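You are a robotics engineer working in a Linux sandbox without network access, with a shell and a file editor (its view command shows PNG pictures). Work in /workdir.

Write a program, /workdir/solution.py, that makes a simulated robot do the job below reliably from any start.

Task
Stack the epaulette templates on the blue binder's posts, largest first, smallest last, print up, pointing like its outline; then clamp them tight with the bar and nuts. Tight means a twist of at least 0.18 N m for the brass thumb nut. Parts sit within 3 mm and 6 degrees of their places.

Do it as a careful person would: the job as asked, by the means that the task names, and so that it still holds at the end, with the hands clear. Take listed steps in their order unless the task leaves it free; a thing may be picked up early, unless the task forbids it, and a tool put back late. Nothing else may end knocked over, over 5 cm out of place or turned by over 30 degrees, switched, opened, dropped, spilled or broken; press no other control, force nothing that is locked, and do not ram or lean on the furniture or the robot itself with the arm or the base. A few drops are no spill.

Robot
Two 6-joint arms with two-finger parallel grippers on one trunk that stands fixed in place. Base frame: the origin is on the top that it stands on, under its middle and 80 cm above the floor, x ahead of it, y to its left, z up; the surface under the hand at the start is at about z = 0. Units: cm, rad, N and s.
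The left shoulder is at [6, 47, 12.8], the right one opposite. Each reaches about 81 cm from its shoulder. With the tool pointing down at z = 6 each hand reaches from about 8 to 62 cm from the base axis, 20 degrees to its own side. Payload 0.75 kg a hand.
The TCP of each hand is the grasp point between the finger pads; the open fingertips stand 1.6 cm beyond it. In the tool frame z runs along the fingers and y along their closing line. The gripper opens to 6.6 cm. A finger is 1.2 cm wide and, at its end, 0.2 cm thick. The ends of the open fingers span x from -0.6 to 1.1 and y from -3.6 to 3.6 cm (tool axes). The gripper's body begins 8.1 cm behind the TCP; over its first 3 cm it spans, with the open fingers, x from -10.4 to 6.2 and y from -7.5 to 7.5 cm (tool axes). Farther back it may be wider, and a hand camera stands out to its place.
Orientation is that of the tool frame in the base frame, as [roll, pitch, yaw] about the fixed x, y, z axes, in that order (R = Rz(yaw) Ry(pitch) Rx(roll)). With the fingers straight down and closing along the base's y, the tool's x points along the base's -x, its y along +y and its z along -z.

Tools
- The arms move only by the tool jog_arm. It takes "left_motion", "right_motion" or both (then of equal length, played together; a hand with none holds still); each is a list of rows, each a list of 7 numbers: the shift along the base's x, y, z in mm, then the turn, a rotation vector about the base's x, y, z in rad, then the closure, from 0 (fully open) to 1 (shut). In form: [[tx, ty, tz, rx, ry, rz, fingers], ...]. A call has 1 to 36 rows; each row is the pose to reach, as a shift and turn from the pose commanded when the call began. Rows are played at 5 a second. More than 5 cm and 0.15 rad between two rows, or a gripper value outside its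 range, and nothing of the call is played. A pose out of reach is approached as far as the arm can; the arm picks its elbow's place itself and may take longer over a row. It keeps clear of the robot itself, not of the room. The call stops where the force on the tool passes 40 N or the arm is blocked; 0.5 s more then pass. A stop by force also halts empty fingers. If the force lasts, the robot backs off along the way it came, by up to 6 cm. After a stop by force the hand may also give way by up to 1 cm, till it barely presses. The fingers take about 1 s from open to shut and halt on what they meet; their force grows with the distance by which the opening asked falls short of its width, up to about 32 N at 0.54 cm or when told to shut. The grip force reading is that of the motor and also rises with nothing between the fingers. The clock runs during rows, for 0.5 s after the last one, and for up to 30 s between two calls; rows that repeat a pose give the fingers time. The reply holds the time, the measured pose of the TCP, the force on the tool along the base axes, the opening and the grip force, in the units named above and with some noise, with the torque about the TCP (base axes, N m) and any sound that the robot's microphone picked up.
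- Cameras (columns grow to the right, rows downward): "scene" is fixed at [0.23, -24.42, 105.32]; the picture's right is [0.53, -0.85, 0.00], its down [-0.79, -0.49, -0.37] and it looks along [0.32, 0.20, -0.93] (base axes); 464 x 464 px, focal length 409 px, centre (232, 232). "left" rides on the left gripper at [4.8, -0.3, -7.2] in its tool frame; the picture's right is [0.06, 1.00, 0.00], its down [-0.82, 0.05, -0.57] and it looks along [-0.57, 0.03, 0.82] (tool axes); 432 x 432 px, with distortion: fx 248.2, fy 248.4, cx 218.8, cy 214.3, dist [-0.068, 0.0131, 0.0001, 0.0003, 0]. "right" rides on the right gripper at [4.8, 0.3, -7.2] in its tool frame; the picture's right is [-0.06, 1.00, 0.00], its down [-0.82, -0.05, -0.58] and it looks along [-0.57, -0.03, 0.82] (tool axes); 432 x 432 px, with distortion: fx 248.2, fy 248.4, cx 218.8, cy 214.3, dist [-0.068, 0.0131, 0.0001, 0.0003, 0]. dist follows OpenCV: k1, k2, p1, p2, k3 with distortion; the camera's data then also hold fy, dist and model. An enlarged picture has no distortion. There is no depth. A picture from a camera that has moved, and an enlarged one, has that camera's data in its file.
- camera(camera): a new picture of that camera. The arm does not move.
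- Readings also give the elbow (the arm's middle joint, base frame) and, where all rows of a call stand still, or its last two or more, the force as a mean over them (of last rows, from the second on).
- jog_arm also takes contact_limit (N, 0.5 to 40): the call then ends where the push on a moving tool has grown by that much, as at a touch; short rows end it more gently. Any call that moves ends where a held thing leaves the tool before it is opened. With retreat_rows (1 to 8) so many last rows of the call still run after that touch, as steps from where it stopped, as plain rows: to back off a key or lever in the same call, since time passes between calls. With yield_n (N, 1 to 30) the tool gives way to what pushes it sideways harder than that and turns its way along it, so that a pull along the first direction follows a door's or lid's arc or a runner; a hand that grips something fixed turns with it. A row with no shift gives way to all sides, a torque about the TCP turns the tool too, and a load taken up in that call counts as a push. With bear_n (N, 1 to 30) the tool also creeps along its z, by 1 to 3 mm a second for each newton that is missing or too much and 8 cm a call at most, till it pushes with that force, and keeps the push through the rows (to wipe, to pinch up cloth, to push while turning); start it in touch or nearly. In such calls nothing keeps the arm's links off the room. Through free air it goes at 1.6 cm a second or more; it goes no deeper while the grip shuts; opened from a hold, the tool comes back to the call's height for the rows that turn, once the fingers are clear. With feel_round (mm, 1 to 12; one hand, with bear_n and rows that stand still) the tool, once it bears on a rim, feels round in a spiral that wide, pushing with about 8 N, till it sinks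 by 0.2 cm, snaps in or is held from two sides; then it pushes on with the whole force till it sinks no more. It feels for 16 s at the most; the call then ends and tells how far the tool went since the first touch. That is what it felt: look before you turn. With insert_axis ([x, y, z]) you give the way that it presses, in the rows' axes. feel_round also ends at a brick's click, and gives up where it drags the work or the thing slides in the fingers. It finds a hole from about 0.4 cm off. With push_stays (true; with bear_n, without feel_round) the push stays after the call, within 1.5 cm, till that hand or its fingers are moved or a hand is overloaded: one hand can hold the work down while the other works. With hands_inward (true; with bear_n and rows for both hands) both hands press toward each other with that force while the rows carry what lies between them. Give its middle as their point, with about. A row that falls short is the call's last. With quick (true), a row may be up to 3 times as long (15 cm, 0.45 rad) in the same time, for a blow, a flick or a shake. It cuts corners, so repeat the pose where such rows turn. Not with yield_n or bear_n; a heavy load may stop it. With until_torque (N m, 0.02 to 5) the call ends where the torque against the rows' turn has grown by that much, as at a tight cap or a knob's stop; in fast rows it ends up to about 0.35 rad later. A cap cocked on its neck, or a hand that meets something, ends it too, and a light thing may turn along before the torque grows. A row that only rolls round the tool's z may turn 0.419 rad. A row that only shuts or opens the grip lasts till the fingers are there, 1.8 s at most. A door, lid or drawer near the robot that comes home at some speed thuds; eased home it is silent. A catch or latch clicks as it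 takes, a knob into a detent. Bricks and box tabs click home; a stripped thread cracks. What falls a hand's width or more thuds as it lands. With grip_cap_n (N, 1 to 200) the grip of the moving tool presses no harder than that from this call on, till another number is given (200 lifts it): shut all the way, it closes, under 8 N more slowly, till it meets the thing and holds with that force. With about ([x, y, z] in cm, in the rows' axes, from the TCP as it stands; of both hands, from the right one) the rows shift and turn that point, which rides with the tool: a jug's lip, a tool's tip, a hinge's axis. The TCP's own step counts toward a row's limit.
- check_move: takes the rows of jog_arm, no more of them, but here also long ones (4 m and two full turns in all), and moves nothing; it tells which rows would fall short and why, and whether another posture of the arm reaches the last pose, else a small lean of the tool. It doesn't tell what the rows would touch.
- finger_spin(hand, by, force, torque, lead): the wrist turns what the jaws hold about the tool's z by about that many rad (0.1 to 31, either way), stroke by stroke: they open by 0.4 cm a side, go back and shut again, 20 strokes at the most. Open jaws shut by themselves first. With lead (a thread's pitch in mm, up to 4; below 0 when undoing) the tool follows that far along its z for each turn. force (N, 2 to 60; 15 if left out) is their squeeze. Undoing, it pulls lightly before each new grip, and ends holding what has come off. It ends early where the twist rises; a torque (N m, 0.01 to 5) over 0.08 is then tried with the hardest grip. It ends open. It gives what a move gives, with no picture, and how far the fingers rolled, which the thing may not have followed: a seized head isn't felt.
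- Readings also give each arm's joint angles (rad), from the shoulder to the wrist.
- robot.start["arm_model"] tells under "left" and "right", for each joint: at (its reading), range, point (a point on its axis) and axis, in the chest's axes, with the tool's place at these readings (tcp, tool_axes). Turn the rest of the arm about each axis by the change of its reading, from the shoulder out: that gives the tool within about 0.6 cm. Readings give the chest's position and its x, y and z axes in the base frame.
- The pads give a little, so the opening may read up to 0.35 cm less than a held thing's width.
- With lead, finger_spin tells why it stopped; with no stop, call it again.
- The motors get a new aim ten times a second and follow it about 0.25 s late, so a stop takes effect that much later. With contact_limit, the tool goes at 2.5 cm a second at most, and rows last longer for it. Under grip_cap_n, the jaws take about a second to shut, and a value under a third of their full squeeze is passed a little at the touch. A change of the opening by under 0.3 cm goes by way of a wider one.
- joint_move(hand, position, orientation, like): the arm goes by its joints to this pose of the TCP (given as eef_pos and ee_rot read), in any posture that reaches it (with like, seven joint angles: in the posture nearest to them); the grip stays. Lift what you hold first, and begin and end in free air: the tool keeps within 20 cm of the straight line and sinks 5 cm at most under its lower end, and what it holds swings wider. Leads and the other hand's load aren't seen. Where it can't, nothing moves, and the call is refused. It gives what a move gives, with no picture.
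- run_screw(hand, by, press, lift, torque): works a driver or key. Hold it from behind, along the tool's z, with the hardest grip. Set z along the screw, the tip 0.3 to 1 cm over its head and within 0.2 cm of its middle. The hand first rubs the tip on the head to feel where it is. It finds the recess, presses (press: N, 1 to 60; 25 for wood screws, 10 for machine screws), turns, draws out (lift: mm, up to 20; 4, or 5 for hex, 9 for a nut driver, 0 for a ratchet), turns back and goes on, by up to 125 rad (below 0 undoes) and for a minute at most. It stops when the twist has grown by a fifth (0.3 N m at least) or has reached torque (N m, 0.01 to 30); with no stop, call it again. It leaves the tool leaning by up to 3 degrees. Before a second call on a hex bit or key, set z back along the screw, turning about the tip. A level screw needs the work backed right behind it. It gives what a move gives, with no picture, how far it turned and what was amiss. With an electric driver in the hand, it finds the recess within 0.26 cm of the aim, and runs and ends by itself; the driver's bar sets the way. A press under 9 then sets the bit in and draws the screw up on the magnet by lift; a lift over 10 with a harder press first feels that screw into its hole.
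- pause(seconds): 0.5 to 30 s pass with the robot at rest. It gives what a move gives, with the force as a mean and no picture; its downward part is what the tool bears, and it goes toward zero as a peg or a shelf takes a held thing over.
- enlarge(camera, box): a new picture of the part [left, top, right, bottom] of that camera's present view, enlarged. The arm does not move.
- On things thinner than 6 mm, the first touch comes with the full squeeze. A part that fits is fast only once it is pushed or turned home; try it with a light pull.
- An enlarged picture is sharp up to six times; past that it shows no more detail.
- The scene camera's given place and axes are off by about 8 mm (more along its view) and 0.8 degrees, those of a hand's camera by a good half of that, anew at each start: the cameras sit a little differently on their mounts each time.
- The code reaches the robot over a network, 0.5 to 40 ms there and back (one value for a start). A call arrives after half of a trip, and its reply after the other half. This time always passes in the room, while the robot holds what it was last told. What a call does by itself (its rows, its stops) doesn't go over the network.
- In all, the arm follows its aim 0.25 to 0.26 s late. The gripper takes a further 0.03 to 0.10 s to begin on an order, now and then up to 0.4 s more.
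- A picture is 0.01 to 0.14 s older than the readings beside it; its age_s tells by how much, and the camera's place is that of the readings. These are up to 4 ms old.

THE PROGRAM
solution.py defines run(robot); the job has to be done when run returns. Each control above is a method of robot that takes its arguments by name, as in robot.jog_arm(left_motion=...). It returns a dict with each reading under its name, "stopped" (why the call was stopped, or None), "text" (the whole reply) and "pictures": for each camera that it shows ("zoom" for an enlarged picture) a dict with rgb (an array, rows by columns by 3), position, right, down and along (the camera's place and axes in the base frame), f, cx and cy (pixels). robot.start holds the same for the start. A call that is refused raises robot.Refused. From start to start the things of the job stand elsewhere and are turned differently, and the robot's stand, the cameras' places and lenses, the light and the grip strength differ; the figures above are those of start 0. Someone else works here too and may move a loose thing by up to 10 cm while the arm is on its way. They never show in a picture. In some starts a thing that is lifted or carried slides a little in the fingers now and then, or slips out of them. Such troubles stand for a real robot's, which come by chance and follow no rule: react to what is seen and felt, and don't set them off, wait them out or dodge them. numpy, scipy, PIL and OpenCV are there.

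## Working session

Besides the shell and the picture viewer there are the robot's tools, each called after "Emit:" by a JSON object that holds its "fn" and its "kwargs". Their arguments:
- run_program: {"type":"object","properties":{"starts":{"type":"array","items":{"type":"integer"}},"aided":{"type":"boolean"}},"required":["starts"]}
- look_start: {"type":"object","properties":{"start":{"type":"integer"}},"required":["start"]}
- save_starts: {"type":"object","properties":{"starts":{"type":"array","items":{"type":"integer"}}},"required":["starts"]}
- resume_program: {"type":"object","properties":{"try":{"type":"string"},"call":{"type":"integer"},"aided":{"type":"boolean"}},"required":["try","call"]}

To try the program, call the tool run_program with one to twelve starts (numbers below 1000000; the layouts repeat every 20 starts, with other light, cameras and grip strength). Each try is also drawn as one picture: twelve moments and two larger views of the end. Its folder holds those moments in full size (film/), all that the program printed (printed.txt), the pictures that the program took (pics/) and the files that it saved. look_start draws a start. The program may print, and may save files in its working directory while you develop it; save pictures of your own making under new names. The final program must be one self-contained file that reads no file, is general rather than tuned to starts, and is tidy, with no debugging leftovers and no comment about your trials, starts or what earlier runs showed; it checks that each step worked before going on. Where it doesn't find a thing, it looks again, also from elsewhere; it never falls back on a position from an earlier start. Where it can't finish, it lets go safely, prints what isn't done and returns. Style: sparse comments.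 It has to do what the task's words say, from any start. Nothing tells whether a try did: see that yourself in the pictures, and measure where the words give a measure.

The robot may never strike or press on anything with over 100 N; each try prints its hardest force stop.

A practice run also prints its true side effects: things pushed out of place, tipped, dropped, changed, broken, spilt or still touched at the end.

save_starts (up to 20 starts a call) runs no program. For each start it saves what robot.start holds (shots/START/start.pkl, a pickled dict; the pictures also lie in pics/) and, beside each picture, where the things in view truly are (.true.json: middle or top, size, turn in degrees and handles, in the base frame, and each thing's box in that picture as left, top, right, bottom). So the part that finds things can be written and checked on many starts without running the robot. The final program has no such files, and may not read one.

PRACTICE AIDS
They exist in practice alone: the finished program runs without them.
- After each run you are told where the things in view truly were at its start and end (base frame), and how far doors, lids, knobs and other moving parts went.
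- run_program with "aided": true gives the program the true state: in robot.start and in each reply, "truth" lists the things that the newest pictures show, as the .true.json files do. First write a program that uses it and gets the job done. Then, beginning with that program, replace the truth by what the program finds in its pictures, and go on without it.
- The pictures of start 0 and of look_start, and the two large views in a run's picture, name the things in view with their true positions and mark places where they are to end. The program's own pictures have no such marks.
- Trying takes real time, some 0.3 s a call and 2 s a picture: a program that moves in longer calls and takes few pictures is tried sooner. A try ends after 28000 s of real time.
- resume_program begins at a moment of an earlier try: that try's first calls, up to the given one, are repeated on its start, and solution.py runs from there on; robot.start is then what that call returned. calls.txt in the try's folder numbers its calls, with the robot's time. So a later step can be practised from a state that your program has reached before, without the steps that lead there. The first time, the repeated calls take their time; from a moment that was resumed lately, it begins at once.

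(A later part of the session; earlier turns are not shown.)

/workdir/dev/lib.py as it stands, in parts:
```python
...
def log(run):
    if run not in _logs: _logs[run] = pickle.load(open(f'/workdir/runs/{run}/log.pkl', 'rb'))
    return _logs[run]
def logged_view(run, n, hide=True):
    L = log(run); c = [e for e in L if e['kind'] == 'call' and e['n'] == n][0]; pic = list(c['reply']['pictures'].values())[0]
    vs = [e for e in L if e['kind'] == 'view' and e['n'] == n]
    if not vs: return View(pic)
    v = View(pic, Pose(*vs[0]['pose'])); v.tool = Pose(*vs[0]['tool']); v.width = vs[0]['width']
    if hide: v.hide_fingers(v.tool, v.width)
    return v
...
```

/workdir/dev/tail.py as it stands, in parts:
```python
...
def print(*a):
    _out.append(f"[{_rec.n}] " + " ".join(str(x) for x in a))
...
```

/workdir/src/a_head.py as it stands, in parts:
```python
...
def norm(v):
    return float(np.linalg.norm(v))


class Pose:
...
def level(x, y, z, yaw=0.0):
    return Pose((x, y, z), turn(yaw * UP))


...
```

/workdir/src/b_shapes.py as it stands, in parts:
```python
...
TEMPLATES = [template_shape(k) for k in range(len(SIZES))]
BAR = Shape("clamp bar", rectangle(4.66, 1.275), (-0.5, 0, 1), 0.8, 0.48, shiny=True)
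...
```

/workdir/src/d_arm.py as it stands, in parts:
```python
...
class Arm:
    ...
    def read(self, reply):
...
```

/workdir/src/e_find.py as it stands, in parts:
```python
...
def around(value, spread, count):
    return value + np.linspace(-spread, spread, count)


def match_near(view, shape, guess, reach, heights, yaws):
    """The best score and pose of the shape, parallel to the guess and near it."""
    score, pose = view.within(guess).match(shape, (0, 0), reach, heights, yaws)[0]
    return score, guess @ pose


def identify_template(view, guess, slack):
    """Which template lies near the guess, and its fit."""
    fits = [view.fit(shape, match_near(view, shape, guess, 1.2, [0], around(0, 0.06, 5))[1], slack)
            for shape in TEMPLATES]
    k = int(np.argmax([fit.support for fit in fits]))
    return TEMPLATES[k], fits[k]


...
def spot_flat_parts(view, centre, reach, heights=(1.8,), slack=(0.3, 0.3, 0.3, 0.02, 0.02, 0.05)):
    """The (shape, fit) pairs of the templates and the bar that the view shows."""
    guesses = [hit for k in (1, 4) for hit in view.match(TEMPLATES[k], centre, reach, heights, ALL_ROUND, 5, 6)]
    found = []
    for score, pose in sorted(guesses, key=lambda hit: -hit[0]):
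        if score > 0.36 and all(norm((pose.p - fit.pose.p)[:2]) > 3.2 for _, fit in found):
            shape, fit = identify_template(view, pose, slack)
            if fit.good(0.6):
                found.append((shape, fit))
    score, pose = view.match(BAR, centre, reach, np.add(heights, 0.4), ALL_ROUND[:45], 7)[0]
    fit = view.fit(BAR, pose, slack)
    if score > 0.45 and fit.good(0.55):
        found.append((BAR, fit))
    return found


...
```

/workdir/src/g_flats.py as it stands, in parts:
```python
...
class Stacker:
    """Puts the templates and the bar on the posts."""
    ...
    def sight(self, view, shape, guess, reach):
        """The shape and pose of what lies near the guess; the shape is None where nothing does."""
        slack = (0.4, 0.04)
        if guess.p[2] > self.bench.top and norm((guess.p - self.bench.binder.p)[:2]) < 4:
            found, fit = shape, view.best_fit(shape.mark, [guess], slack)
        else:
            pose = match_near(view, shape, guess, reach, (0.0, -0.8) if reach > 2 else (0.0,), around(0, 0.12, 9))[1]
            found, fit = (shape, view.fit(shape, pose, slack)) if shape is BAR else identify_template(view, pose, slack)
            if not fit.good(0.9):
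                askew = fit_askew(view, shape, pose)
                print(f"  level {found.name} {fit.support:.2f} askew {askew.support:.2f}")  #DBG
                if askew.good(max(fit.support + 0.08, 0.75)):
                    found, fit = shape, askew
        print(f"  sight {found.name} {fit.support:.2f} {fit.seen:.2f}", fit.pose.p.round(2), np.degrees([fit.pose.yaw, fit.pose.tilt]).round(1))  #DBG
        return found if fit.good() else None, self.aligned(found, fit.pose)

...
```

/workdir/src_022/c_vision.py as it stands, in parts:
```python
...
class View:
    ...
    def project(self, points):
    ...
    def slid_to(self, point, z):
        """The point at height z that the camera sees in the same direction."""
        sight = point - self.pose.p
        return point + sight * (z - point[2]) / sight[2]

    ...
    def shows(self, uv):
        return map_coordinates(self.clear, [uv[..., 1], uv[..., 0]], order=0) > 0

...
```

```bash
cd /workdir; cat dev/mock.py
```

```text
# offline stand-in for smoke tests: python3 dev/mock.py START [slip=NAME:call] 
import sys, pickle, json, time
from copy import deepcopy
exec(open('/workdir/dev/lib.py').read())
class Refused(Exception): pass
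class Mock:
    Refused = Refused
    def __init__(s, n, events=None):
        s.start = pickle.load(open(f'/workdir/shots/{n}/start.pkl', 'rb'))
        s.arms = {k: Arm(s, k) for k in ('left', 'right')}
        s.cmd = {k: a.q.copy() for k, a in s.arms.items()}
        s.pics = deepcopy(s.start['pictures']); s.scene = View(s.pics['scene']).pose
        b = {0:(0,0)}
        th = truth(n); bar = [t for t in th if t['name'] == 'clamp bar'][0]['centre']
        bx, by = bar[0] + 7.5, bar[1]; s.board = (bx, by); Y = -np.pi / 2
        s.binder = level(bx + 3, by, PLATE_Z, Y)
        s.parts = {TEMPLATES[k]: level(bx + dx, by + dy, 2.1, Y) for k, (dx, dy) in enumerate([(0, 21.8), (-8, -21.8), (8, -21.8), (-8, 21.8), (8, 21.8), (0, -21.8)])}
        s.parts[BAR] = level(bx - 7.5, by, 2.5, Y)
        nuts = [t['centre'] for t in th if 'nut' in t['name']] + [[bx + 15, by + 5, .7], [bx - 3, by - 9, 1.6]]
        for i in (0, 1): s.parts[f'nut{i}'] = level(nuts[i][0], nuts[i][1], nuts[i][2] + .7)
        s.held = {}; s.t = 0; s.n = 0; s.events = events or {}; s.stack = []; s.carried = 0; s.twist = {}; s.aim = {}
    def reply(s, stopped=None, text=''):
        r = dict(t=s.t, stopped=stopped, text=text, pictures={})
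        for k, a in s.arms.items():
            T = a.chain(a.q)[0]; q = np.zeros(7); q[JOINTS] = a.q
            r.update({k + '_eef_pos': T.p, k + '_ee_rot': Rotation.from_matrix(T.R).as_euler('xyz'), k + '_joint angles': q, k + '_width': a.width,
                      k + '_force': np.zeros(3), k + '_mean force': np.zeros(3), k + '_torque': np.array([0, 0, s.twist.get(s.held[k][0], 0) if k in s.held else 0]), k + '_finger_force': 32.0 * (k in s.held)})
        return r
    def size(s, o): return (2.76, 1.4) if isinstance(o, str) else (o.width, o.thickness)
    def drop(s, k):
        o, _ = s.held.pop(k); P = s.parts[o]; l = s.binder.inv()(P.p)
        if isinstance(o, str) and min(norm(l[:2] - (x, 0)) for x in (-3, 3)) < .2: s.parts[o] = level(*P.p[:2], min(P.p[2], POST_Z + .57))
        elif not isinstance(o, str) and norm(l[:2]) < .2:
            s.stack.append(o); s.parts[o] = s.binder.raised(sum(x.thickness for x in s.stack))
        else: s.parts[o] = level(*P.p[:2], s.size(o)[1] + (.9 if abs(P.p[0] - s.board[0]) < 11.8 and abs(P.p[1] - s.board[1]) < 30.5 else 0), P.yaw)
        print('      mock: dropped', getattr(o, 'name', o), s.parts[o].p)
    def fingers(s, k, w):
        a = s.arms[k]; T = a.chain(a.q)[0]
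        if k in s.held and w > s.size(s.held[k][0])[0]: s.drop(k)
        if k not in s.held:
            for o, P in s.parts.items():
                l = T.inv()(P.p)
                if abs(l[0] - .33) < (1 if isinstance(o, str) else 3) and abs(l[1]) < 1 and -.5 < l[2] < 1.8 and w < s.size(o)[0] <= a.width + .01:
                    s.held[k] = (o, T.inv() @ P); s.carried += 1
                    if o in s.stack: s.stack.remove(o)
        a.width = s.size(s.held[k][0])[0] if k in s.held else w
    def jog_arm(s, left_motion=None, right_motion=None, **o):
        s.n += 1; s.cap = o.get('grip_cap_n', getattr(s, 'cap', 200))
        for k, rows in (('left', left_motion), ('right', right_motion)):
            if rows is None: continue
            a = s.arms[k]; O = s.aim.get(k) or a.chain(s.cmd[k])[0]; last = np.zeros(6)
            assert 1 <= len(rows) <= 36
            for r in rows:
                d = np.r_[np.array(r[:3]) / 10, r[3:6]]
                assert norm(d[:3] - last[:3]) <= 5 and norm(rotvec(turn(d[3:]) @ turn(last[3:]).T)) <= (.419 if norm(d[:3]) == 0 and norm(np.cross(d[3:], O.R[:, 2])) < 2e-2 else .15) and 0 <= r[6] <= 1, (d, last); last = d
                q = a.solve(O.nudged(d), s.cmd[k], a.chain); assert q is not None
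                assert np.all(q > a.range[:, 0]) and np.all(q < a.range[:, 1]), q
                s.aim[k] = O.nudged(d); s.cmd[k] = q; before = a.q[5]; a.q = np.clip(a.q, q - PLAY, q + PLAY); s.t += .2
                if k in s.held and isinstance(s.held[k][0], str):
                    nut = s.held[k][0]; P = s.parts[nut]; l = s.binder.inv()(P.p)
                    if min(norm(l[:2] - (x, 0)) for x in (-3, 3)) < .2 and P.p[2] < 7.6 and abs(before - a.q[5]) > .01:
                        z = P.p[2] - (before - a.q[5]) * .125 / 6.283; s.twist[nut] = min(s.twist.get(nut, 0) * (z <= 6.7) + max(6.7 - z, 0) / .125 * 6.283 * 0.8, .4)
                        s.parts[nut] = level(*s.binder((np.sign(l[0]) * 3, 0, 0))[:2], max(z, 6.7)); s.held[k] = (nut, a.chain(a.q)[0].inv() @ s.parts[nut])
                        if s.twist[nut] > o.get('until_torque', 9) + .0: s.cmd[k] = a.q.copy(); s.aim[k] = None; return s.reply('stopped: torque')
                if k in s.held: s.parts[s.held[k][0]] = a.chain(a.q)[0] @ s.held[k][1]
                s.fingers(k, 6.6 * (1 - r[6]))
                ev = s.events.get(s.carried)
                if ev and k in s.held and ev(s, k):
                    del s.events[s.carried]; a.width = 0; s.cmd[k] = a.q.copy(); s.aim[k] = None
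                    return s.reply('stopped in row 1: the held thing left the tool; the commanded pose is now the measured one')
        s.t += .5
        return s.reply()
    def joint_move(s, hand, position, orientation, like):
        a = s.arms[hand]; s.cmd[hand] = a.solve(Pose(position, Rotation.from_euler('xyz', orientation).as_matrix()), np.array(like)[JOINTS], a.chain); s.aim[hand] = None
        a.q = np.clip(a.q, s.cmd[hand] - PLAY, s.cmd[hand] + PLAY); return s.reply()
    def check_move(s, **k): return dict(text='every row is in reach')
    def pause(s, seconds): return s.reply()
    def finger_spin(s, hand, by, force=15, torque=None, lead=0):
        a = s.arms[hand]; s.fingers(hand, 0); text = 'rolled'
        if hand in s.held:
            o = s.held[hand][0]; P = s.parts[o]; dz = min(by / 2 / np.pi * lead / 10, P.p[2] - 6.7)
            s.cmd[hand] = a.solve(a.chain(s.cmd[hand])[0].raised(-dz), s.cmd[hand], a.chain); a.q = a.solve(a.chain(a.q)[0].raised(-dz), a.q, a.chain)
            s.held.pop(hand); s.parts[o] = P.raised(-dz); text = MOCK_SPIN(by, P.p[2] - dz < 6.701, torque)
        a.width = 3.6
        return s.reply(text=text)
    def render(s, pic, pose, k=None):
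        pic = dict(pic, position=pose.p, right=pose.R[:, 0], down=pose.R[:, 1], along=pose.R[:, 2]); v = View(pic, pose)
        n = pic['rgb'].shape[0]; im = np.full((2 * n, 2 * n, 3), (50, 35, 32), np.uint8)
        def uv(P, close=True):
            P = np.asarray(P, float); Q = np.roll(P, -1, 0); P = np.concatenate([np.linspace(a, b, 12 if len(P) < 10 else 1, endpoint=False) for a, b in zip(P, Q)])
            return np.round((v.project(P) * 2 + .5) * 16).astype(np.int32)
        def poly(P, c): cv2.fillPoly(im, [uv(P)], c, cv2.LINE_8, 4)
        z0 = lambda c, z=0: np.c_[c, np.full(len(c), z)]
        poly(level(*s.board, .9)(z0(rectangle(11.8, 30.5))), (140, 105, 70)); poly(s.binder(z0(PLATE.corners)), (70, 100, 160))
        cv2.polylines(im, [uv(s.binder(z0(OUTLINE.corners)))], True, (230, 230, 230), max(1, int(.22 * 2 * v.focal[0] / norm(pose.p - s.binder.p))), cv2.LINE_8, 4)
        for o, P in sorted(s.parts.items(), key=lambda x: x[1].p[2]):
            if isinstance(o, str):
                for z in np.linspace(-1, 0, 8): poly(P(circle_edges(0, NUT_RADIUS, 32, z)[0]), (120, 90, 35) if z < 0 else (215, 170, 70))
                poly(P(circle_edges(0, NUT_BORE, 20)[0]), (35, 25, 15))
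            else:
                poly(P(z0(o.corners)), (200, 205, 215) if o is BAR else (245, 220, 130))
                if o is not BAR and P.R[2, 2] > 0: [poly(P(z0(rectangle(*c[2:] * .4 + .1) + (c[:2] - .5) * (2.4, 1.2))), (50, 50, 60)) for c in np.random.RandomState(TEMPLATES.index(o)).rand(5, 4)]; cv2.polylines(im, [uv(P(z0(o.mark.corners)))], True, (120, 100, 60), 2, cv2.LINE_8, 4)
                for x in (-3, 3): poly(P(circle_edges(x, .45, 20)[0]), (50, 35, 25))
        if k:
            a = s.arms[k]
            for side in (-1, 1):
                c = finger_contour(a.width, side); poly(a.chain(a.q)[0](np.r_[[c[1] + 2.2 * (c[0] - c[1])], c[1:4], [c[3] + 3 * (c[4] - c[3])], [(0, 9 * side, -4)]]), (15, 15, 15))
        pic['rgb'] = np.clip(cv2.GaussianBlur(cv2.resize(im, (n, n), interpolation=cv2.INTER_AREA), (0, 0), .6) + np.random.normal(0, 2, (n, n, 3)), 0, 255).astype(np.uint8)
        s.last = pic['rgb']; return pic
    def camera(s, camera):
        if camera == 'scene': return dict(pictures={camera: s.render(s.pics['scene'], s.scene)})
        a = s.arms[camera]; return dict(pictures={camera: s.render(s.pics[camera], a.chain(a.q)[0] @ a.given_mount, camera)})
    def enlarge(s, camera, box):
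        p = dict(s.pics[camera]); n = p['rgb'].shape[0]; g = n / max(box[2] - box[0], box[3] - box[1])
        p.update(f=p['f'] * g, fy=None, dist=None, cx=(p['cx'] - box[0]) * g, cy=(p['cy'] - box[1]) * g)
        a = s.arms.get(camera)
        return dict(pictures={'zoom': s.render(p, a.chain(a.q)[0] @ a.given_mount if a else s.scene, camera if a else None)})
MOCK_SPIN = lambda by, tight, torque: 'tight' if tight else 'rolled'
def slip(height, d=(0, 0, 0)):
    def ev(m, k):
        o = m.held[k][0]
        if m.parts[o].p[2] > height:
            m.parts[o] = m.parts[o].nudged(np.array([d[0], d[1], 0, 0, 0, d[2]])); m.drop(k); return True
    return ev
if __name__ == '__main__':
    m = Mock(int(sys.argv[1]), eval(sys.argv[2]) if len(sys.argv) > 2 else None); t = time.time()
    try: run(m)
    finally: cv2.imwrite('/tmp/mock.png', m.last[..., ::-1])
    print('done', m.t, time.time() - t, [o.name for o in m.stack], [m.parts[f'nut{i}'].p for i in (0, 1)])
```

```bash
cd /workdir && for r in 59 61 78 60 62 45; do echo "--- $r"; grep -n "put on the" runs/024_start$r/out.txt; awk '/put on the first/{f=1} f' runs/024_start$r/out.txt | grep -v "trim\|gap\|held" | cut -c1-130 | tail -22; done
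```

```text
--- 59
425:[572] == put on the first nut 759.2
460:[630] == put on the second nut 853.6
494:[761] Stopped: a nut is not on its post. Not done: put on the second nut, tighten the first nut, tighten the second nut, check that the first nut is still tight.
[657] TROUBLE dropped on purpose
[673]   noted thumb nut [49.88  9.76  2.3 ] 0 0 False
[675]   nut 0.98 1.00 [50.01 10.15  1.4 ] 0
[676]   plan left 0.15 0.3
[678]   near 0.56 1.00 [ 5.2  1.4 -0.   0.   0.   0. ]
[678] TROUBLE the nut is not where it was
[700]   noted thumb nut [49.95 10.34  1.4 ] 0 0 False
[702]   nut 0.89 1.00 [50.   10.14  1.4 ] 0
[703]   plan left 0.15 0.31
[705]   near 0.59 1.00 [-1.  -4.4 -0.   0.   0.  -0. ]
[705] TROUBLE the nut is not where it was
[727]   noted thumb nut [49.95 10.31  1.4 ] 0 0 False
[729]   nut 0.98 1.00 [50.   10.14  1.4 ] 0
[730]   plan left 0.15 0.3
[732]   near 0.55 1.00 [ 0.2  0.4  0.1 -0.   0.  -0. ]
[732] TROUBLE the nut is not where it was
[755]   noted thumb nut [49.93 10.32  1.4 ] 0 0 False
[757]   nut 0.97 1.00 [50.   10.16  1.4 ] 0
[758]   plan left 0.15 0.31
[760]   near 0.56 1.00 [ 0.3  5.   0.   0.   0.  -0. ]
[760] TROUBLE the nut is not where it was
[761] Stopped: a nut is not on its post. Not done: put on the second nut, tighten the first nut, tighten the second nut, check tha
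--- 61
514:[719] == put on the first nut 1036.8
557:[816] Stopped: a nut is not on its post. Not done: put on the first nut, put on the second nut, tighten the first nut, tighten the second nut, check that the first nut is still tight.
[769]   plan left 0.0 0.08
[772]   near 0.52 1.00 [-0.1  0.2 -0.   0.  -0.   0. ]
[772] TROUBLE the nut is not where it was
[775]   noted thumb nut [28.07  4.01  1.4 ] -0 0 False
[778]   noted thumb nut [52.64 11.52  2.3 ] -0 0 False
[782]   nut 0.88 1.00 [27.87  3.82  2.3 ] 0
[783]   plan left 0.0 0.08
[786]   near 0.53 1.00 [-0.2  0.5 -0.1  0.  -0.   0. ]
[786] TROUBLE the nut is not where it was
[789]   noted thumb nut [28.07  4.01  1.4 ] -0 0 False
[792]   noted thumb nut [52.64 11.52  2.3 ] -0 0 False
[796]   nut 0.88 1.00 [27.89  3.84  2.3 ] 0
[797]   plan left 0.0 0.08
[800]   near 0.53 1.00 [-0.5  0.6 -0.   0.  -0.   0. ]
[800] TROUBLE the nut is not where it was
[804]   noted thumb nut [28.07  4.01  1.4 ] -0 0 False
[807]   noted thumb nut [52.64 11.51  2.3 ] -0 0 False
[811]   nut 0.86 1.00 [27.85  3.84  2.3 ] 0
[812]   plan left 0.0 0.08
[815]   near 0.52 1.00 [-0.3  0.4 -0.   0.  -0.   0. ]
[815] TROUBLE the nut is not where it was
[816] Stopped: a nut is not on its post. Not done: put on the first nut, put on the second nut, tighten the first nut, tighten the
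--- 78
369:[512] == put on the first nut 710.2
414:[580] == put on the second nut 816.0
456:[692] Stopped: a nut is not on its post. Not done: put on the second nut, tighten the first nut, tighten the second nut, check that the first nut is still tight.
[625]   plan left 0.0 0.1
[627]   near 0.53 1.00 [ 0.2  0.  -0.   0.  -0.   0. ]
[627] TROUBLE the nut is not where it was
[634]   noted thumb nut [39.65  8.56  1.4 ] -0 0 False
[635]   noted thumb nut [58.2  18.1   2.32] -5 40 False
[639]   nut 0.81 1.00 [39.67  8.33  2.29] 0
[640]   plan left 0.0 0.1
[642]   near 0.59 1.00 [-0.8  4.1 -0.  -0.  -0.   0. ]
[642] TROUBLE the nut is not where it was
[649]   noted thumb nut [39.65  8.56  1.4 ] -0 0 False
[660]   noted thumb nut [39.91  8.11  2.3 ] 0 0 False
[662]   nut 0.84 1.00 [39.7   8.3   2.29] 0
[663]   plan left 0.0 0.1
[665]   near 0.55 1.00 [-1.1  4.4 -0.  -0.  -0.   0. ]
[665] TROUBLE the nut is not where it was
[672]   noted thumb nut [39.52  8.47  2.3 ] -0 0 False
[686]   noted thumb nut [39.59  8.57  2.3 ] -0 0 False
[688]   nut 0.83 1.00 [39.71  8.32  2.29] 0
[689]   plan left 0.0 0.11
[691]   near 0.50 1.00 [ 0.1  0.1 -0.   0.  -0.   0. ]
[691] TROUBLE the nut is not where it was
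[692] Stopped: a nut is not on its post. Not done: put on the second nut, tighten the first nut, tighten the second nut, check tha
--- 60
375:[574] == put on the first nut 709.6
409:[629] == put on the second nut 787.1
420:[696] Stopped: the thumb nut was not found. Not done: put on the second nut, tighten the first nut, tighten the second nut, check that the first nut is still tight.
[594] DROP at [21.35  1.38  6.6 ]
[594] TROUBLE dropped on purpose
[598]   noted thumb nut [21.02  1.82  2.3 ] -0 0 False
[602]   noted thumb nut [45.02 23.55  2.3 ] -0 0 False
[605]   nut 0.94 1.00 [21.28  1.87  2.29] 0
[606]   plan left 0.0 0.08
[609]   near 1.00 1.00 [-0.6  0.3 -0.2  0.1  0.   0. ]
[613]   at grasp [ 0.  -0.5  0.1  0.9  1.1  0.1] [-0.7  1.7  0.5]
[614]   width 2.64 2.68 33.3
[626]   nut on post [ 0.01 -0.06 -0.89]
[629]     on post 0.80 1.00 [ 0.04 -0.07 -0.23]
[629]   capped [ 0.04 -0.07  0.37]
[629] == put on the second nut 787.1
[631]   nut 0.94 1.00 [45.23 23.81  1.4 ] 0
[632]   plan left 0.0 0.11
[635]   near 1.00 1.00 [-0.7 -0.5 -0.1  0.   0.   0. ]
[637]   at grasp [-0.2  0.3 -1.2  0.2  0.5 -0.1] [-0.5 -1.1  1.7]
[638]   width 2.62 2.68 33.4
[641] DROP at [45.5  24.39  5.86]
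[641] TROUBLE dropped on purpose
[667]   noted thumb nut [ 42.27 -31.68   2.3 ] -15 47 False
[696] Stopped: the thumb nut was not found. Not done: put on the second nut, tighten the first nut, tighten the second nut, check 
--- 62
448:[626] == put on the first nut 837.2
489:[700] == put on the second nut 935.7
490:[752] Stopped: the thumb nut was not found. Not done: put on the second nut, tighten the first nut, tighten the second nut, check that the first nut is still tight.
[643]   at grasp [ 0.7  0.7 -2.2  1.7  0.9 -0. ] [-0.3 -0.2  0.7]
[644]   width 2.65 2.68 33.4
[647] DROP at [29.35 17.44  7.62]
[647] TROUBLE dropped on purpose
[655]   noted thumb nut [48.68 31.12  2.3 ] -0 0 False
[658]   nut 1.00 1.00 [48.54 31.09  1.4 ] 0
[659]   plan left 0.0 0.15
[662]   near 0.56 1.00 [ 3.4 -1.7 -0.  -0.   0.  -0. ]
[662] TROUBLE the nut is not where it was
[666]   noted thumb nut [22.55 28.53  2.26] -4 31 False
[668]   noted thumb nut [56.86 21.67  2.3 ] -29 69 False
[669]   noted thumb nut [46.42 25.87  2.31] -1 11 False
[677]   nut 1.00 1.00 [46.21 25.98  1.39] 0
[678]   plan left 0.0 0.16
[681]   near 0.98 1.00 [-0.6 -0.2  0.1  0.   0.  -0. ]
[685]   at grasp [-1.2  1.7 -2.   0.2  0.7  0.1] [ 0.8 -0.2 -0.8]
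[686]   width 2.62 2.68 33.1
[697]   nut on post [-0.02  0.04 -0.87]
[700]     on post 1.00 1.00 [-0.09 -0.03  0.09]
[700]   capped [-0.09 -0.03  0.69]
[700] == put on the second nut 935.7
[752] Stopped: the thumb nut was not found. Not done: put on the second nut, tighten the first nut, tighten the second nut, check 
--- 45
389:[528] == put on the first nut 726.5
433:[626] Stopped: a nut is not on its post. Not done: put on the first nut, put on the second nut, tighten the first nut, tighten the second nut, check that the first nut is still tight.
[579]   plan left 0.55 1.06
[583]   near 0.48 1.00 [-4.6 -0.  -1.   3.6 -2.9  4.1]
[583] TROUBLE the nut is not where it was
[586]   noted thumb nut [37.49 22.12  2.3 ] 0 0 False
[586]   noted thumb nut [31.    7.22  2.27] -8 57 False
[593]   nut 0.67 1.00 [31.04  7.42  2.43] 52
[594]   plan left 0.55 0.99
[597]   near 0.47 1.00 [ -0.4   1.7 -11.5   0.7  -8.1  -0.3]
[597] TROUBLE the nut is not where it was
[600]   noted thumb nut [37.49 22.12  2.3 ] 0 0 False
[600]   noted thumb nut [30.99  7.21  2.27] -8 57 False
[607]   nut 0.78 1.00 [31.07  7.41  2.77] 52
[608]   plan left 0.42 1.11
[611]   near 0.44 1.00 [  4.5  -0.6   1.4  -2.1 -16.6  -4.9]
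[611] TROUBLE the nut is not where it was
[614]   noted thumb nut [37.49 22.12  2.3 ] 0 0 False
[614]   noted thumb nut [30.99  7.21  2.27] -1 57 False
[621]   nut 0.66 1.00 [31.06  7.46  2.33] 52
[622]   plan left 0.55 0.97
[625]   near 0.52 1.00 [ -0.8   1.5 -10.1  -0.5  -5.8  -1.7]
[625] TROUBLE the nut is not where it was
[626] Stopped: a nut is not on its post. Not done: put on the first nut, put on the second nut, tighten the first nut, tighten the
```

```bash
cd /workdir && cat > /tmp/nt.py <<'E'
exec(open('/workdir/dev/lib.py').read())
def nut_truth(run, n):
    L = log(run)
    for e in L:
        if e['kind']=='call' and e['n']>=n and 'truth' in e['reply']:
            t=e['reply']['truth']
            return e['n'], t
def crop(run, n, p, r=3.2, size=300):
    v = logged_view(run, n, False)
    u = v.project(np.array(p,float)); s = v.focal[0]/norm(np.array(p)-v.pose.p)*r
    M = np.array([[size/2/s,0,size/2-u[0]*size/2/s],[0,size/2/s,size/2-u[1]*size/2/s]])
    im = cv2.warpAffine(v.rgb.clip(0,255).astype(np.uint8)[...,::-1].copy(), M, (size,size), flags=cv2.INTER_CUBIC)
    cv2.putText(im,f'{run[4:]}:{n}',(3,12),0,.45,(0,255,0)); return im
if __name__=='__main__':
    for run,n in (('024_start59',675),('024_start60',645),('024_start62',650),('024_start62',701),('024_start45',563)):
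        k,t=nut_truth(run,n); t = t['things'] if isinstance(t,dict) else t
        print(run,k,[{a:b for a,b in x.items() if a!='box'} for x in t if 'nut' in x['name']])
    for run in ('024_start60','024_start62'):
        print(run,[(e['n'],e['name'],e['args'].get('camera'),[x['centre'] for x in (e['reply']['truth']['things'] if isinstance(e['reply']['truth'],dict) else e['reply']['truth']) if 'nut' in x['name']]) for e in log(run) if e['kind']=='call' and e['n']>640 and 'truth' in e['reply']])
E
python3 /tmp/nt.py | cut -c1-2500
```

```text
024_start59 675 [{'name': 'brass thumb nut', 'centre': [49.9, 9.6, 0.7], 'size': [2.8, 2.8, 1.4], 'yaw': -45.0, 'tilt': 180, 'foot_top_z': [0.0, 1.4]}, {'name': 'brass thumb nut', 'centre': [34.5, 12.0, 6.7], 'size': [2.8, 2.8, 1.4], 'yaw': 148.0, 'tilt': 0, 'foot_top_z': [6.0, 7.4]}]
024_start60 645 [{'name': 'brass thumb nut', 'centre': [44.8, 22.7, 1.4], 'size': [2.8, 2.8, 1.4], 'yaw': -20.0, 'tilt': 90, 'foot_top_z': [-0.6, 3.4]}, {'name': 'brass thumb nut', 'centre': [29.5, 17.0, 6.7], 'size': [2.8, 2.8, 1.4], 'yaw': -83.0, 'tilt': 0, 'foot_top_z': [6.0, 7.4]}]
024_start62 651 [{'name': 'brass thumb nut', 'centre': [48.9, 31.3, 0.7], 'size': [2.8, 2.8, 1.4], 'yaw': 29.0, 'tilt': 0, 'foot_top_z': [0.0, 1.4]}, {'name': 'brass thumb nut', 'centre': [24.4, 27.2, 2.3], 'size': [2.8, 2.8, 1.4], 'yaw': 115.0, 'tilt': 90, 'foot_top_z': [0.4, 4.2]}]
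024_start62 702 [{'name': 'brass thumb nut', 'centre': [34.6, 12.1, 6.7], 'size': [2.8, 2.8, 1.4], 'yaw': 5.0, 'tilt': 0, 'foot_top_z': [6.0, 7.4]}, {'name': 'brass thumb nut', 'centre': [24.4, 27.2, 2.3], 'size': [2.8, 2.8, 1.4], 'yaw': 115.0, 'tilt': 90, 'foot_top_z': [0.4, 4.2]}]
024_start45 563 [{'name': 'brass thumb nut', 'centre': [37.4, 22.0, 1.6], 'size': [2.8, 2.8, 1.4], 'yaw': 13.0, 'tilt': 0, 'foot_top_z': [0.9, 2.3]}, {'name': 'brass thumb nut', 'centre': [31.3, 7.1, 3.4], 'size': [2.8, 2.8, 1.4], 'yaw': -35.0, 'tilt': 54, 'foot_top_z': [1.5, 5.3]}]
024_start60 [(645, 'enlarge', 'scene', [[44.8, 22.7, 1.4], [29.5, 17.0, 6.7]]), (646, 'enlarge', 'scene', [[44.8, 22.7, 1.4], [29.5, 17.0, 6.7]]), (647, 'enlarge', 'scene', [[44.8, 22.7, 1.4], [29.5, 17.0, 6.7]]), (648, 'enlarge', 'scene', [[44.8, 22.7, 1.4], [29.5, 17.0, 6.7]]), (649, 'enlarge', 'scene', [[44.8, 22.7, 1.4], [29.5, 17.0, 6.7]]), (650, 'enlarge', 'scene', [[44.8, 22.7, 1.4], [29.5, 17.0, 6.7]]), (652, 'camera', 'right', [[44.8, 22.7, 1.4], [29.5, 17.0, 6.7]]), (654, 'camera', 'right', [[44.8, 22.7, 1.4], [29.5, 17.0, 6.7]]), (656, 'camera', 'right', [[44.8, 22.7, 1.4], [29.5, 17.0, 6.7]]), (659, 'camera', 'left', [[44.8, 22.7, 1.4], [29.5, 17.0, 6.7]]), (661, 'camera', 'left', [[44.8, 22.7, 1.4], [29.5, 17.0, 6.7]]), (663, 'camera', 'left', [[44.8, 22.7, 1.4], [29.5, 17.0, 6.7]]), (667, 'camera', 'right', [[44.8, 22.7, 1.4], [29.5, 17.0, 6.7]]), (669, 'camera', 'right', [[44.8, 22.7, 1.4], [29.5, 17.0, 6.7]]), (671, 'camera', 'right', [[44.8, 22.7, 1.4], [29.5, 17.0, 6.7]]), (673, 'camera', 'right', [[44.8, 22.7, 1.4], [29.5, 17.0, 6.7]]), (676, 'camera', 'left', [[44.8, 22.7, 1.4], [29.5, 17.0, 6.7]]), (678, 'camera', 'left', [[44.8, 22.7, 1.4], [29.5, 17.0, 6.7]]), (680, 'camera', 'left', [[44.8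, 22.7, 1.4], [29.5, 17.0, 6.7]]), (684, 'camera', 'right', [[44.8, 22.7, 1.4], [29.5, 17.0, 6.7]]), (686, 'camera', 'right', [[44.8, 22.7, 1.4], [29.5, 17.0, 6.7]]), (688, 'camera', 'right', [[44.8, 22.7, 1.4], [29.5, 17.0, 6.7]]), (691, 'enlarge', 'scene', [[44.8, 22.7, 1.4], [29.5, 17.0, 6.7]]), (692, 'enlarge', 'scene', [[44.8, 22.7, 1.4], [29.5, 17.0, 6.7]]), (693, 'enlarge', 'scene', [[44.8, 22.7, 1.4], [29.5, 17.0, 6.7]]), (694, 'enlarge', 'scene', [[44.8, 22.7, 1.4], [29.5, 17.0, 6.7]]), (695, 'enlarge', 'scene', [[44.8, 22.7, 1.4], [29.5, 17.0, 6.7]]), (696, 'enlarge', 'scene', [[44.8, 22.7, 1.4], [29.5, 17.0, 6.7]]), (697, 'enlarge', 'scene', [[44.8, 22.7, 1.4], [29.5, 17.0, 6.7]])]
024_start62 [(651, 'enlarge', 'scene', [[48.9, 31.3, 0.7], [24.4, 27.2, 2.3]]), (652, 'enlarge', 'scene', [[48.9, 31.3, 0.7], [24.4, 27.2, 2.3]]), (653, 'enlarge', 'scene', [[48.9, 31.3, 0.7], [24.4, 27.2, 2.3]]), (654, 'enlarge', 'scene', [[48.9, 31.3, 0.7], [24.4, 27.2, 2.3]]), (655, 'enlarge', 'scene', [[48.9, 31.3, 0.7], [24.4, 27.2, 2.3]]), (656, 'enlarge', 'scene', [[48.9, 31.3, 0.7], [24.4, 27.2, 2.3]]), (658, 'camera', 'left', [[48.9, 31.3, 0.7], [24.4, 27.2, 2.3]]), (662, 'camera', 'left', [[46.6, 26.2, 0.7], [24.4, 27.2, 2.3]]), (665, 'enlarge', 'scene', [[46.6, 26.2, 0.7], [24.4, 27.2, 2.3]]), (666, 'enlarge', 'scene', [[46.6, 26.2, 0.7], [24.4, 27.2, 2.3]]), (667, 'enlarge', 'scene', [[46.6, 26.2, 0.7], [24.4, 27.2, 2.3]]), (668, 'enlarge', 'scene', [[46.6, 26.2, 0.7], [24.4, 27.2, 2.3]]), (669, 'enlarge', 'scene', [[46.6, 26.2, 0.7], [24.4, 27.2, 2.3]]), (670, 'enlarge', 'scene', [[46.6, 26.2, 0.7], [24.4, 27.2, 2.3]]), (672, 'camera', 'left', [[46.6, 26.2, 0.7], [24.4, 27.2, 2.3]]), (675, 'camera', 'left', [[46.6, 26.2, 0.7], [24.4, 27.2, 2.3]]), (677, 'camera', 'left',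 [[46.6, 26.2, 0.7], [24.4, 27.2, 2.3]]), (681, 'camera', 'left', [[46.6, 26.2, 0.7], [24.4, 27.2, 2.3]]), (691, 'camera', 'left', [[34.5, 12.1, 8.8], [24.4, 27.2, 2.3]]), (697, 'camera', 'left', [[34.6, 12.1, 6.7], [24.4, 27.2, 2.3]]), (700, 'camera', 'left', [[34.6, 12.1, 6.7], [24.4, 27.2, 2.3]]), (702, 'enlarge', 'scene', [[34.6, 12.1, 6.7], [24.4, 27.2, 2.3]]), (703, 'enlarge', 'scene', [[34.6, 12.1, 6.7], [24.4, 27.2, 2.3]]), (704, 'enlarge', 'scene', [[34.6, 12.1, 6.7], [24.4, 27.2, 2.3]]), (705, 'enlarge', 'scene', [[34.6, 12.1, 6.7], [24.4, 27.2, 2.3]]), (706, 'enlarge', 'scene', [[34.6, 12.1, 6.7], [24.4, 27.2, 2.3]]), (707, 'enlarge', 'scene', [[34.6, 12.1, 6.7], [24.4, 27.2, 2.3]]), (710, 'camera', 'left', [[34.6, 12.1, 6.7], [24.4, 27.2, 2.3]]), (712, 'camera', 'left', [[34.6, 12.1, 6.7], [24.4, 27.2, 2.3]]), (714, 'camera', 'left', [[34.6, 12.1, 6.7], [24.4, 27.2, 2.3]]), (717, 'camera', 'left', [[34.6, 12.1, 6.7], [24.4, 27.2, 2.3]]), (719, 'camera', 'left', [[34.6, 12.1, 6.7], [24.4, 27.2, 2.3]]), (721, 'camera', 'left', [[34.6, 12.1, 6.7], [24.4, 27.2, 2.3]]), (725, 'camera', 'right', [[34.6, 12.1, 6.7], [24.4, 27.2, 2.3]]), (727, 'camera', 'right', [[34.6, 12.1, 6.7], [24.4, 27.2, 2.3]]), (729, 'camera', 'right', [[34.6, 12.1, 6.7], [24.4, 27.2, 2.3]]), (732, 'camera', 'left', [[34.6, 12.1, 6.7], [24.4, 27.2, 2.3]]), (734, 'camera', 'left', [[34.6, 12.1, 6.7],
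```

```bash
cd /workdir && cat > /tmp/nt2.py <<'E'
exec(open('/tmp/nt.py').read().split("if __name__")[0])
def vis(run, p, lo, hi):
    out=[]
    for e in log(run):
        if e['kind']=='call' and lo<=e['n']<=hi and e['name'] in('camera','enlarge'):
            v=logged_view(run,e['n']); u=v.project(np.array([p],float)); 
            if v.shows(u)[0] and (np.array(p)-v.pose.p)@v.pose.R[:,2]>0: out.append((norm(np.array(p)-v.pose.p)/v.focal[0], e['n']))
    return [n for _,n in sorted(out)]
ims=[]
a=vis('024_start60',(45,23,1.4),642,697); b=vis('024_start62',(24.3,27,2.3),648,752); print(a,b)
ims+=[crop('024_start60',n,(45,23,1.4),size=240) for n in a[:5]]; ims+=[0*ims[0]]*(-len(ims)%5)
ims+=[crop('024_start62',n,(24.3,27,2.3),size=240) for n in b[:5]]; ims+=[0*ims[0]]*(-len(ims)%5)
ims+=[crop('024_start59',n,(50,10.15,1.0),size=240) for n in (675,678)]+[crop('024_start61',757,(27.87,3.84,2),size=240),crop('024_start78',609,(39.7,8.3,2),size=240),crop('024_start78',612,(39.7,8.3,2),size=240)]
ims+=[crop('024_start45',n,(31.1,7.3,3.2),size=240) for n in (563,568)]+[crop('024_start60',n,(21.28,1.87,2),size=240) for n in (605,609)]+[crop('024_start60',635,(45.23,23.8,1),size=240)]
cv2.imwrite('/tmp/a.png',np.vstack([np.hstack(ims[i:i+5]) for i in range(0,len(ims),5)]))
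E
python3 /tmp/nt2.py
```

```text
[663, 648, 694, 649, 695, 659, 676, 645, 691, 646, 692, 678, 667] [672, 734, 732, 719, 652, 666, 703, 748, 655, 669, 706, 751, 651, 665, 702, 747, 654, 668, 705, 750, 656, 670, 707, 752]
```

View /tmp/a.png

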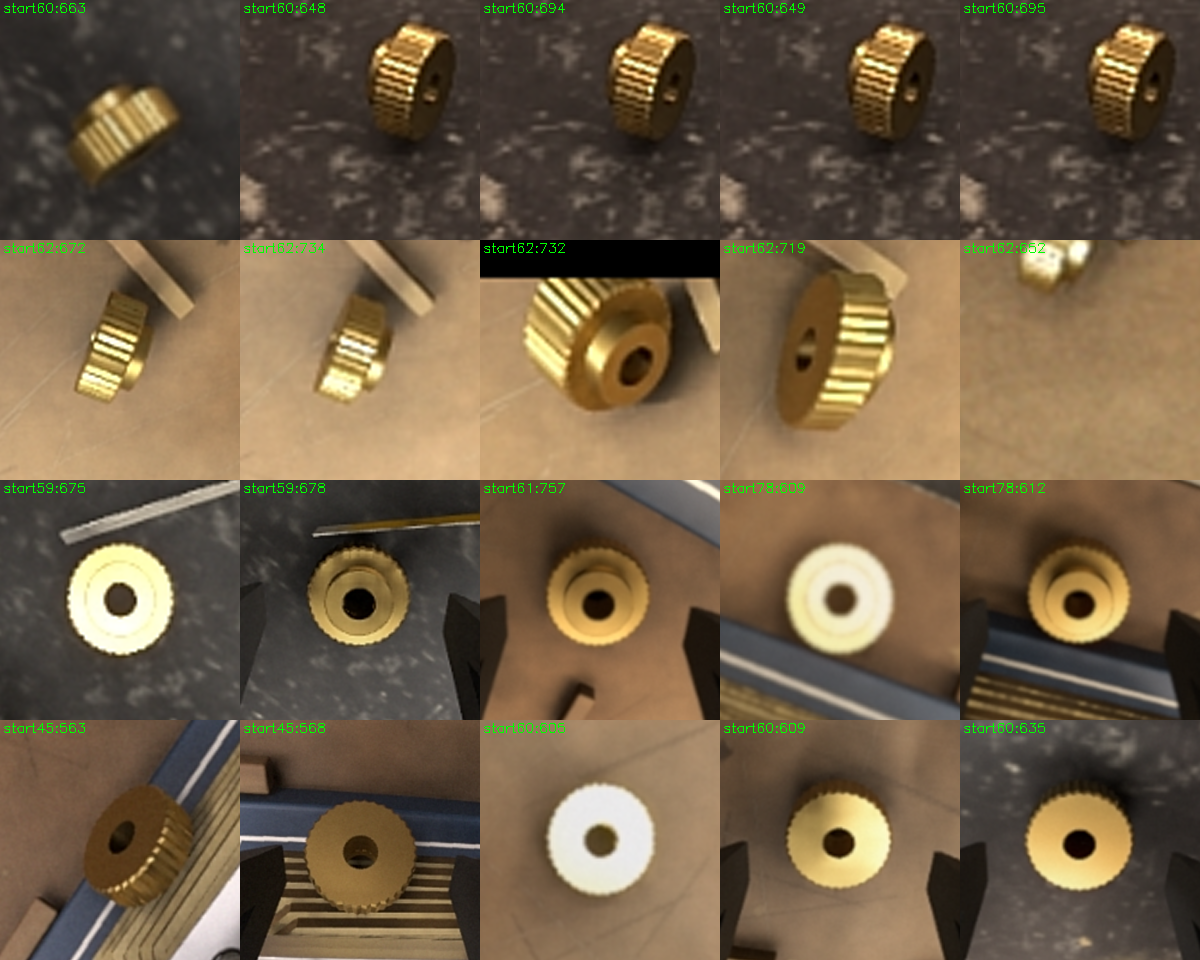

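```bash
cd /workdir && cp -r src src_024 && python3 - <<'E'
import re
def sub(f, a, b):
    s=open(f).read(); assert s.count(a)==1,(f,a,s.count(a)); open(f,'w').write(s.replace(a,b))
sub('src/e_find.py','''def identify_template(view, guess, slack):
    """Which template lies near the guess, and its fit."""
    fits = [view.fit(shape, match_near(view, shape, guess, 1.2, [0], around(0, 0.06, 5))[1], slack)
            for shape in TEMPLATES]
    k = int(np.argmax([fit.support for fit in fits]))
    return TEMPLATES[k], fits[k]
''','''def identify(view, shapes, guess, heights, slack):
    """Which of the shapes lies near the guess, and its fit. A small one looks like a larger one lying lower."""
    frames = [Pose(view.slid_to(guess.p, z), guess.R) for z in heights]
    fits = []
    for shape in shapes:
        hits = [match_near(view, shape, frame, 1.2, [0], around(0, 0.06, 5)) for frame in frames]
        fits.append(view.fit(shape, max(hits, key=lambda hit: hit[0])[1], slack))
    return max(zip(shapes, fits), key=lambda pair: pair[1].support)
''')
sub('src/e_find.py','shape, fit = identify_template(view, pose, slack)','shape, fit = identify(view, TEMPLATES, pose, heights, slack)')
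sub('src/g_flats.py','''            pose = match_near(view, shape, guess, reach, (0.0, -0.8) if reach > 2 else (0.0,), around(0, 0.12, 9))[1]
            found, fit = (shape, view.fit(shape, pose, slack)) if shape is BAR else identify_template(view, pose, slack)
''','''            rises = np.array([0, -0.8, 0.6] if reach > 2 else [0])
            pose = match_near(view, shape, guess, reach, rises, around(0, 0.12, 9))[1]
            found, fit = identify(view, [BAR] if shape is BAR else TEMPLATES, pose, guess.p[2] + rises, slack)
''')
E
cat > /tmp/t1.py <<'E'
exec(open('/workdir/dev/lib.py').read())
import re
class B: top=2.1; binder=level(0,-100,2.1,-np.pi/2)
S=Stacker(B)
for run,n,k,g in (('024_start63',203,2,(18.7,35.9)),('024_start69',200,2,(18.5,35.8)),('024_start72',119,1,(27.1,-21.3)),('024_start69',544,4,(33,8.8))):
    v=logged_view(run,n); t=time.time()
    S.sight(v,TEMPLATES[k],level(*g,2.1,-np.pi/2),2.5); print(time.time()-t)
E
python3 /tmp/t1.py; grep -n -B6 -A12 "\[544\]" runs/024_start69/out.txt | cut -c1-150
```

```text
  sight template L 1.00 1.00 [18.93 36.02  2.16] [-90.    0.6]
0.3920936584472656
  sight template L 1.00 1.00 [18.44 35.95  2.14] [-89.4   0.5]
0.4027862548828125
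  level template 2XL 0.87 askew 0.88
  sight template 2XL 0.87 1.00 [ 27.09 -21.33   2.29] [-98.4   3. ]
1.9444689750671387
  level template 3XL 0.34 askew 0.41
  sight template 3XL 0.34 1.00 [35.09  8.52  3.1 ] [-88.7   1.7]
1.8360912799835205
262-[527]   width 3.89 3.9437499999999996 23.3
263-[530] DROP at [33.42 36.94  7.66]
264-[530] TROUBLE dropped on purpose
265-[534]   binder left 0.69 0.99 [-0.2 -0.2  0.2 -0.   0.1  0. ]
266-[534]   placed 0.41 0.34 beneath 0.49 0.97 hanging 0.37
267-[537]   noted template M [33.53 36.02  1.89] -93 0 False
268:[544]   level template L 0.63 askew 0.61
269:[544]   sight template L 0.63 1.00 [33.04  8.8   2.4 ] [-106.5    2.9]
270:[544]   noted template XL [33.12  9.13  1.9 ] -107 12 False
271-[548]   sight template M 1.00 1.00 [33.53 36.04  2.15] [-92.3   0.3]
272-[551]   sight template M 1.00 1.00 [33.5  36.03  2.13] [-92.5   0.2]
273-[552]     trim [0.9 0.1 0.9 0.1 0.3 0.1] [-0.1  0.   0.9]
274-[553]     trim [ 0.7  0.7  0.3  0.3  0.8 -0.2] [ 0.8 -0.7  1.1]
275-[553]   at grasp [ 0.7  0.7  0.3  0.3  0.8 -0.2] [ 0.8 -0.7  1.1]
276-[554]   width 3.89 3.9437499999999996 22.5
277-[558]   held 1.00 0.99 [-0.3  0.7 -0.1 -0.2 -0.6 -0.2] label 0.96
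278-[559]     trim [ 0.4  0.4 -1.5 -0.3  1.2 -0.3] [-0.5 -0.3  0.1]
279-[560]   gap 0.0 [-0.4  1.  -0.4  0.1  1.6 -0.2] [-0.6 -0.2  0.6]
280-[561]   gap -0.5 [ 0.7  0.3 -0.3  0.3  1.5 -0.6] [ 0.1 -0.3  0.3]
281-[562]   gap -1.0 [ 0.9 -0.3  0.7  0.3  1.6 -0.4] [-1.  -0.8  1.1]
282-[563]   held 1.00 0.99 [-0.   0.   0.1  0.1 -0.3 -0. ] label 0.98
```

```bash
cd /workdir && grep -h " sight " runs/019_*/out.txt runs/022_*/out.txt | sed 's/.*\[ *\([-0-9.]*\) \+\([-0-9.]*\) *\]$/\2/' | sort -n | awk '{a[NR]=$1} END{print NR, a[int(NR*.5)], a[int(NR*.9)], a[int(NR*.99)]; for(i=NR-25;i<=NR;i++) printf "%s ", a[i]; print ""}'; grep -H " sight " runs/019_*/out.txt runs/022_*/out.txt | awk '{v=$NF; gsub(/\]/,"",v); if (v=="") v=$(NF-1); if (v+0>1.6) print}' | cut -c1-140 | head -30
```

```text
358 0.3 0.7 6.8
0.8 0.8 0.9 0.9 0.9 1. 1. 1. 1.1 1.1 1.2 1.2 1.3 1.4 1.8 2.6 2.6 3.7 4.6 5. 5.4 6.8 7.1 7.4 7.5 7.9 
runs/019_start21/out.txt:[186]   sight template M 0.55 1.00 [34.81  4.9   5.71] [-90.2   7.9]
runs/019_start21/out.txt:[271]   sight template S 0.79 1.00 [34.32  3.94  6.  ] [-90.2   6.8]
runs/019_start21/out.txt:[287]   sight template S 0.81 1.00 [34.32  3.95  5.94] [-90.2   7.1]
runs/019_start21/out.txt:[303]   sight template S 0.91 1.00 [34.28  4.05  5.78] [-89.5   4.6]
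runs/019_start21/out.txt:[306]   sight template S 0.84 1.00 [34.31  4.08  5.41] [-89.8   3.7]
runs/019_start21/out.txt:[320]   sight template S 0.86 1.00 [34.29  4.03  5.73] [-89.6   5.4]
runs/019_start21/out.txt:[323]   sight template S 0.84 1.00 [34.34  4.06  5.37] [-89.7   2.6]
runs/019_start21/out.txt:[335]   sight template S 0.81 1.00 [34.29  4.07  5.65] [-89.3   5. ]
runs/019_start24/out.txt:[105]   sight template 3XL 0.78 0.99 [29.4   4.21  2.61] [-89.    1.8]
runs/019_start24/out.txt:[145]   sight template 3XL 0.80 1.00 [29.24  4.27  2.6 ] [-89.5   2.6]
runs/019_start33/out.txt:[268]   sight template S 1.00 1.00 [26.92 -2.47  1.93] [-91.    7.4]
runs/019_start33/out.txt:[271]   sight template S 1.00 1.00 [26.92 -2.47  1.95] [-90.8   7.5]
```

```bash
cd /workdir && python3 - <<'E'
import glob,re,numpy as np
z={'t':[],'b':[]}
for f in glob.glob('runs/019_*/out.txt')+glob.glob('runs/022_*/out.txt')+glob.glob('runs/024_*/out.txt'):
    first=False
    for l in open(f):
        if '== stack' in l: first=True
        m=re.search(r' sight (template|clamp).*?\[(.*?)\]',l.split(']',1)[1])
        if m and first:
            z['t' if m[1]=='template' else 'b'].append(float(m[2].split()[2])); first=False
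for k,v in z.items(): v=np.sort(v); print(k,len(v),v[:8],v[-8:],v.std())
E
```

```text
t 210 [1.72 1.8  1.87 1.88 1.89 1.9  1.93 1.94] [2.2  2.21 2.21 2.22 2.23 2.25 2.27 2.44] 0.08055076848705342
b 34 [2.39 2.43 2.43 2.44 2.44 2.44 2.46 2.46] [2.54 2.55 2.56 2.57 2.57 2.58 2.6  2.61] 0.05189822352967708
```

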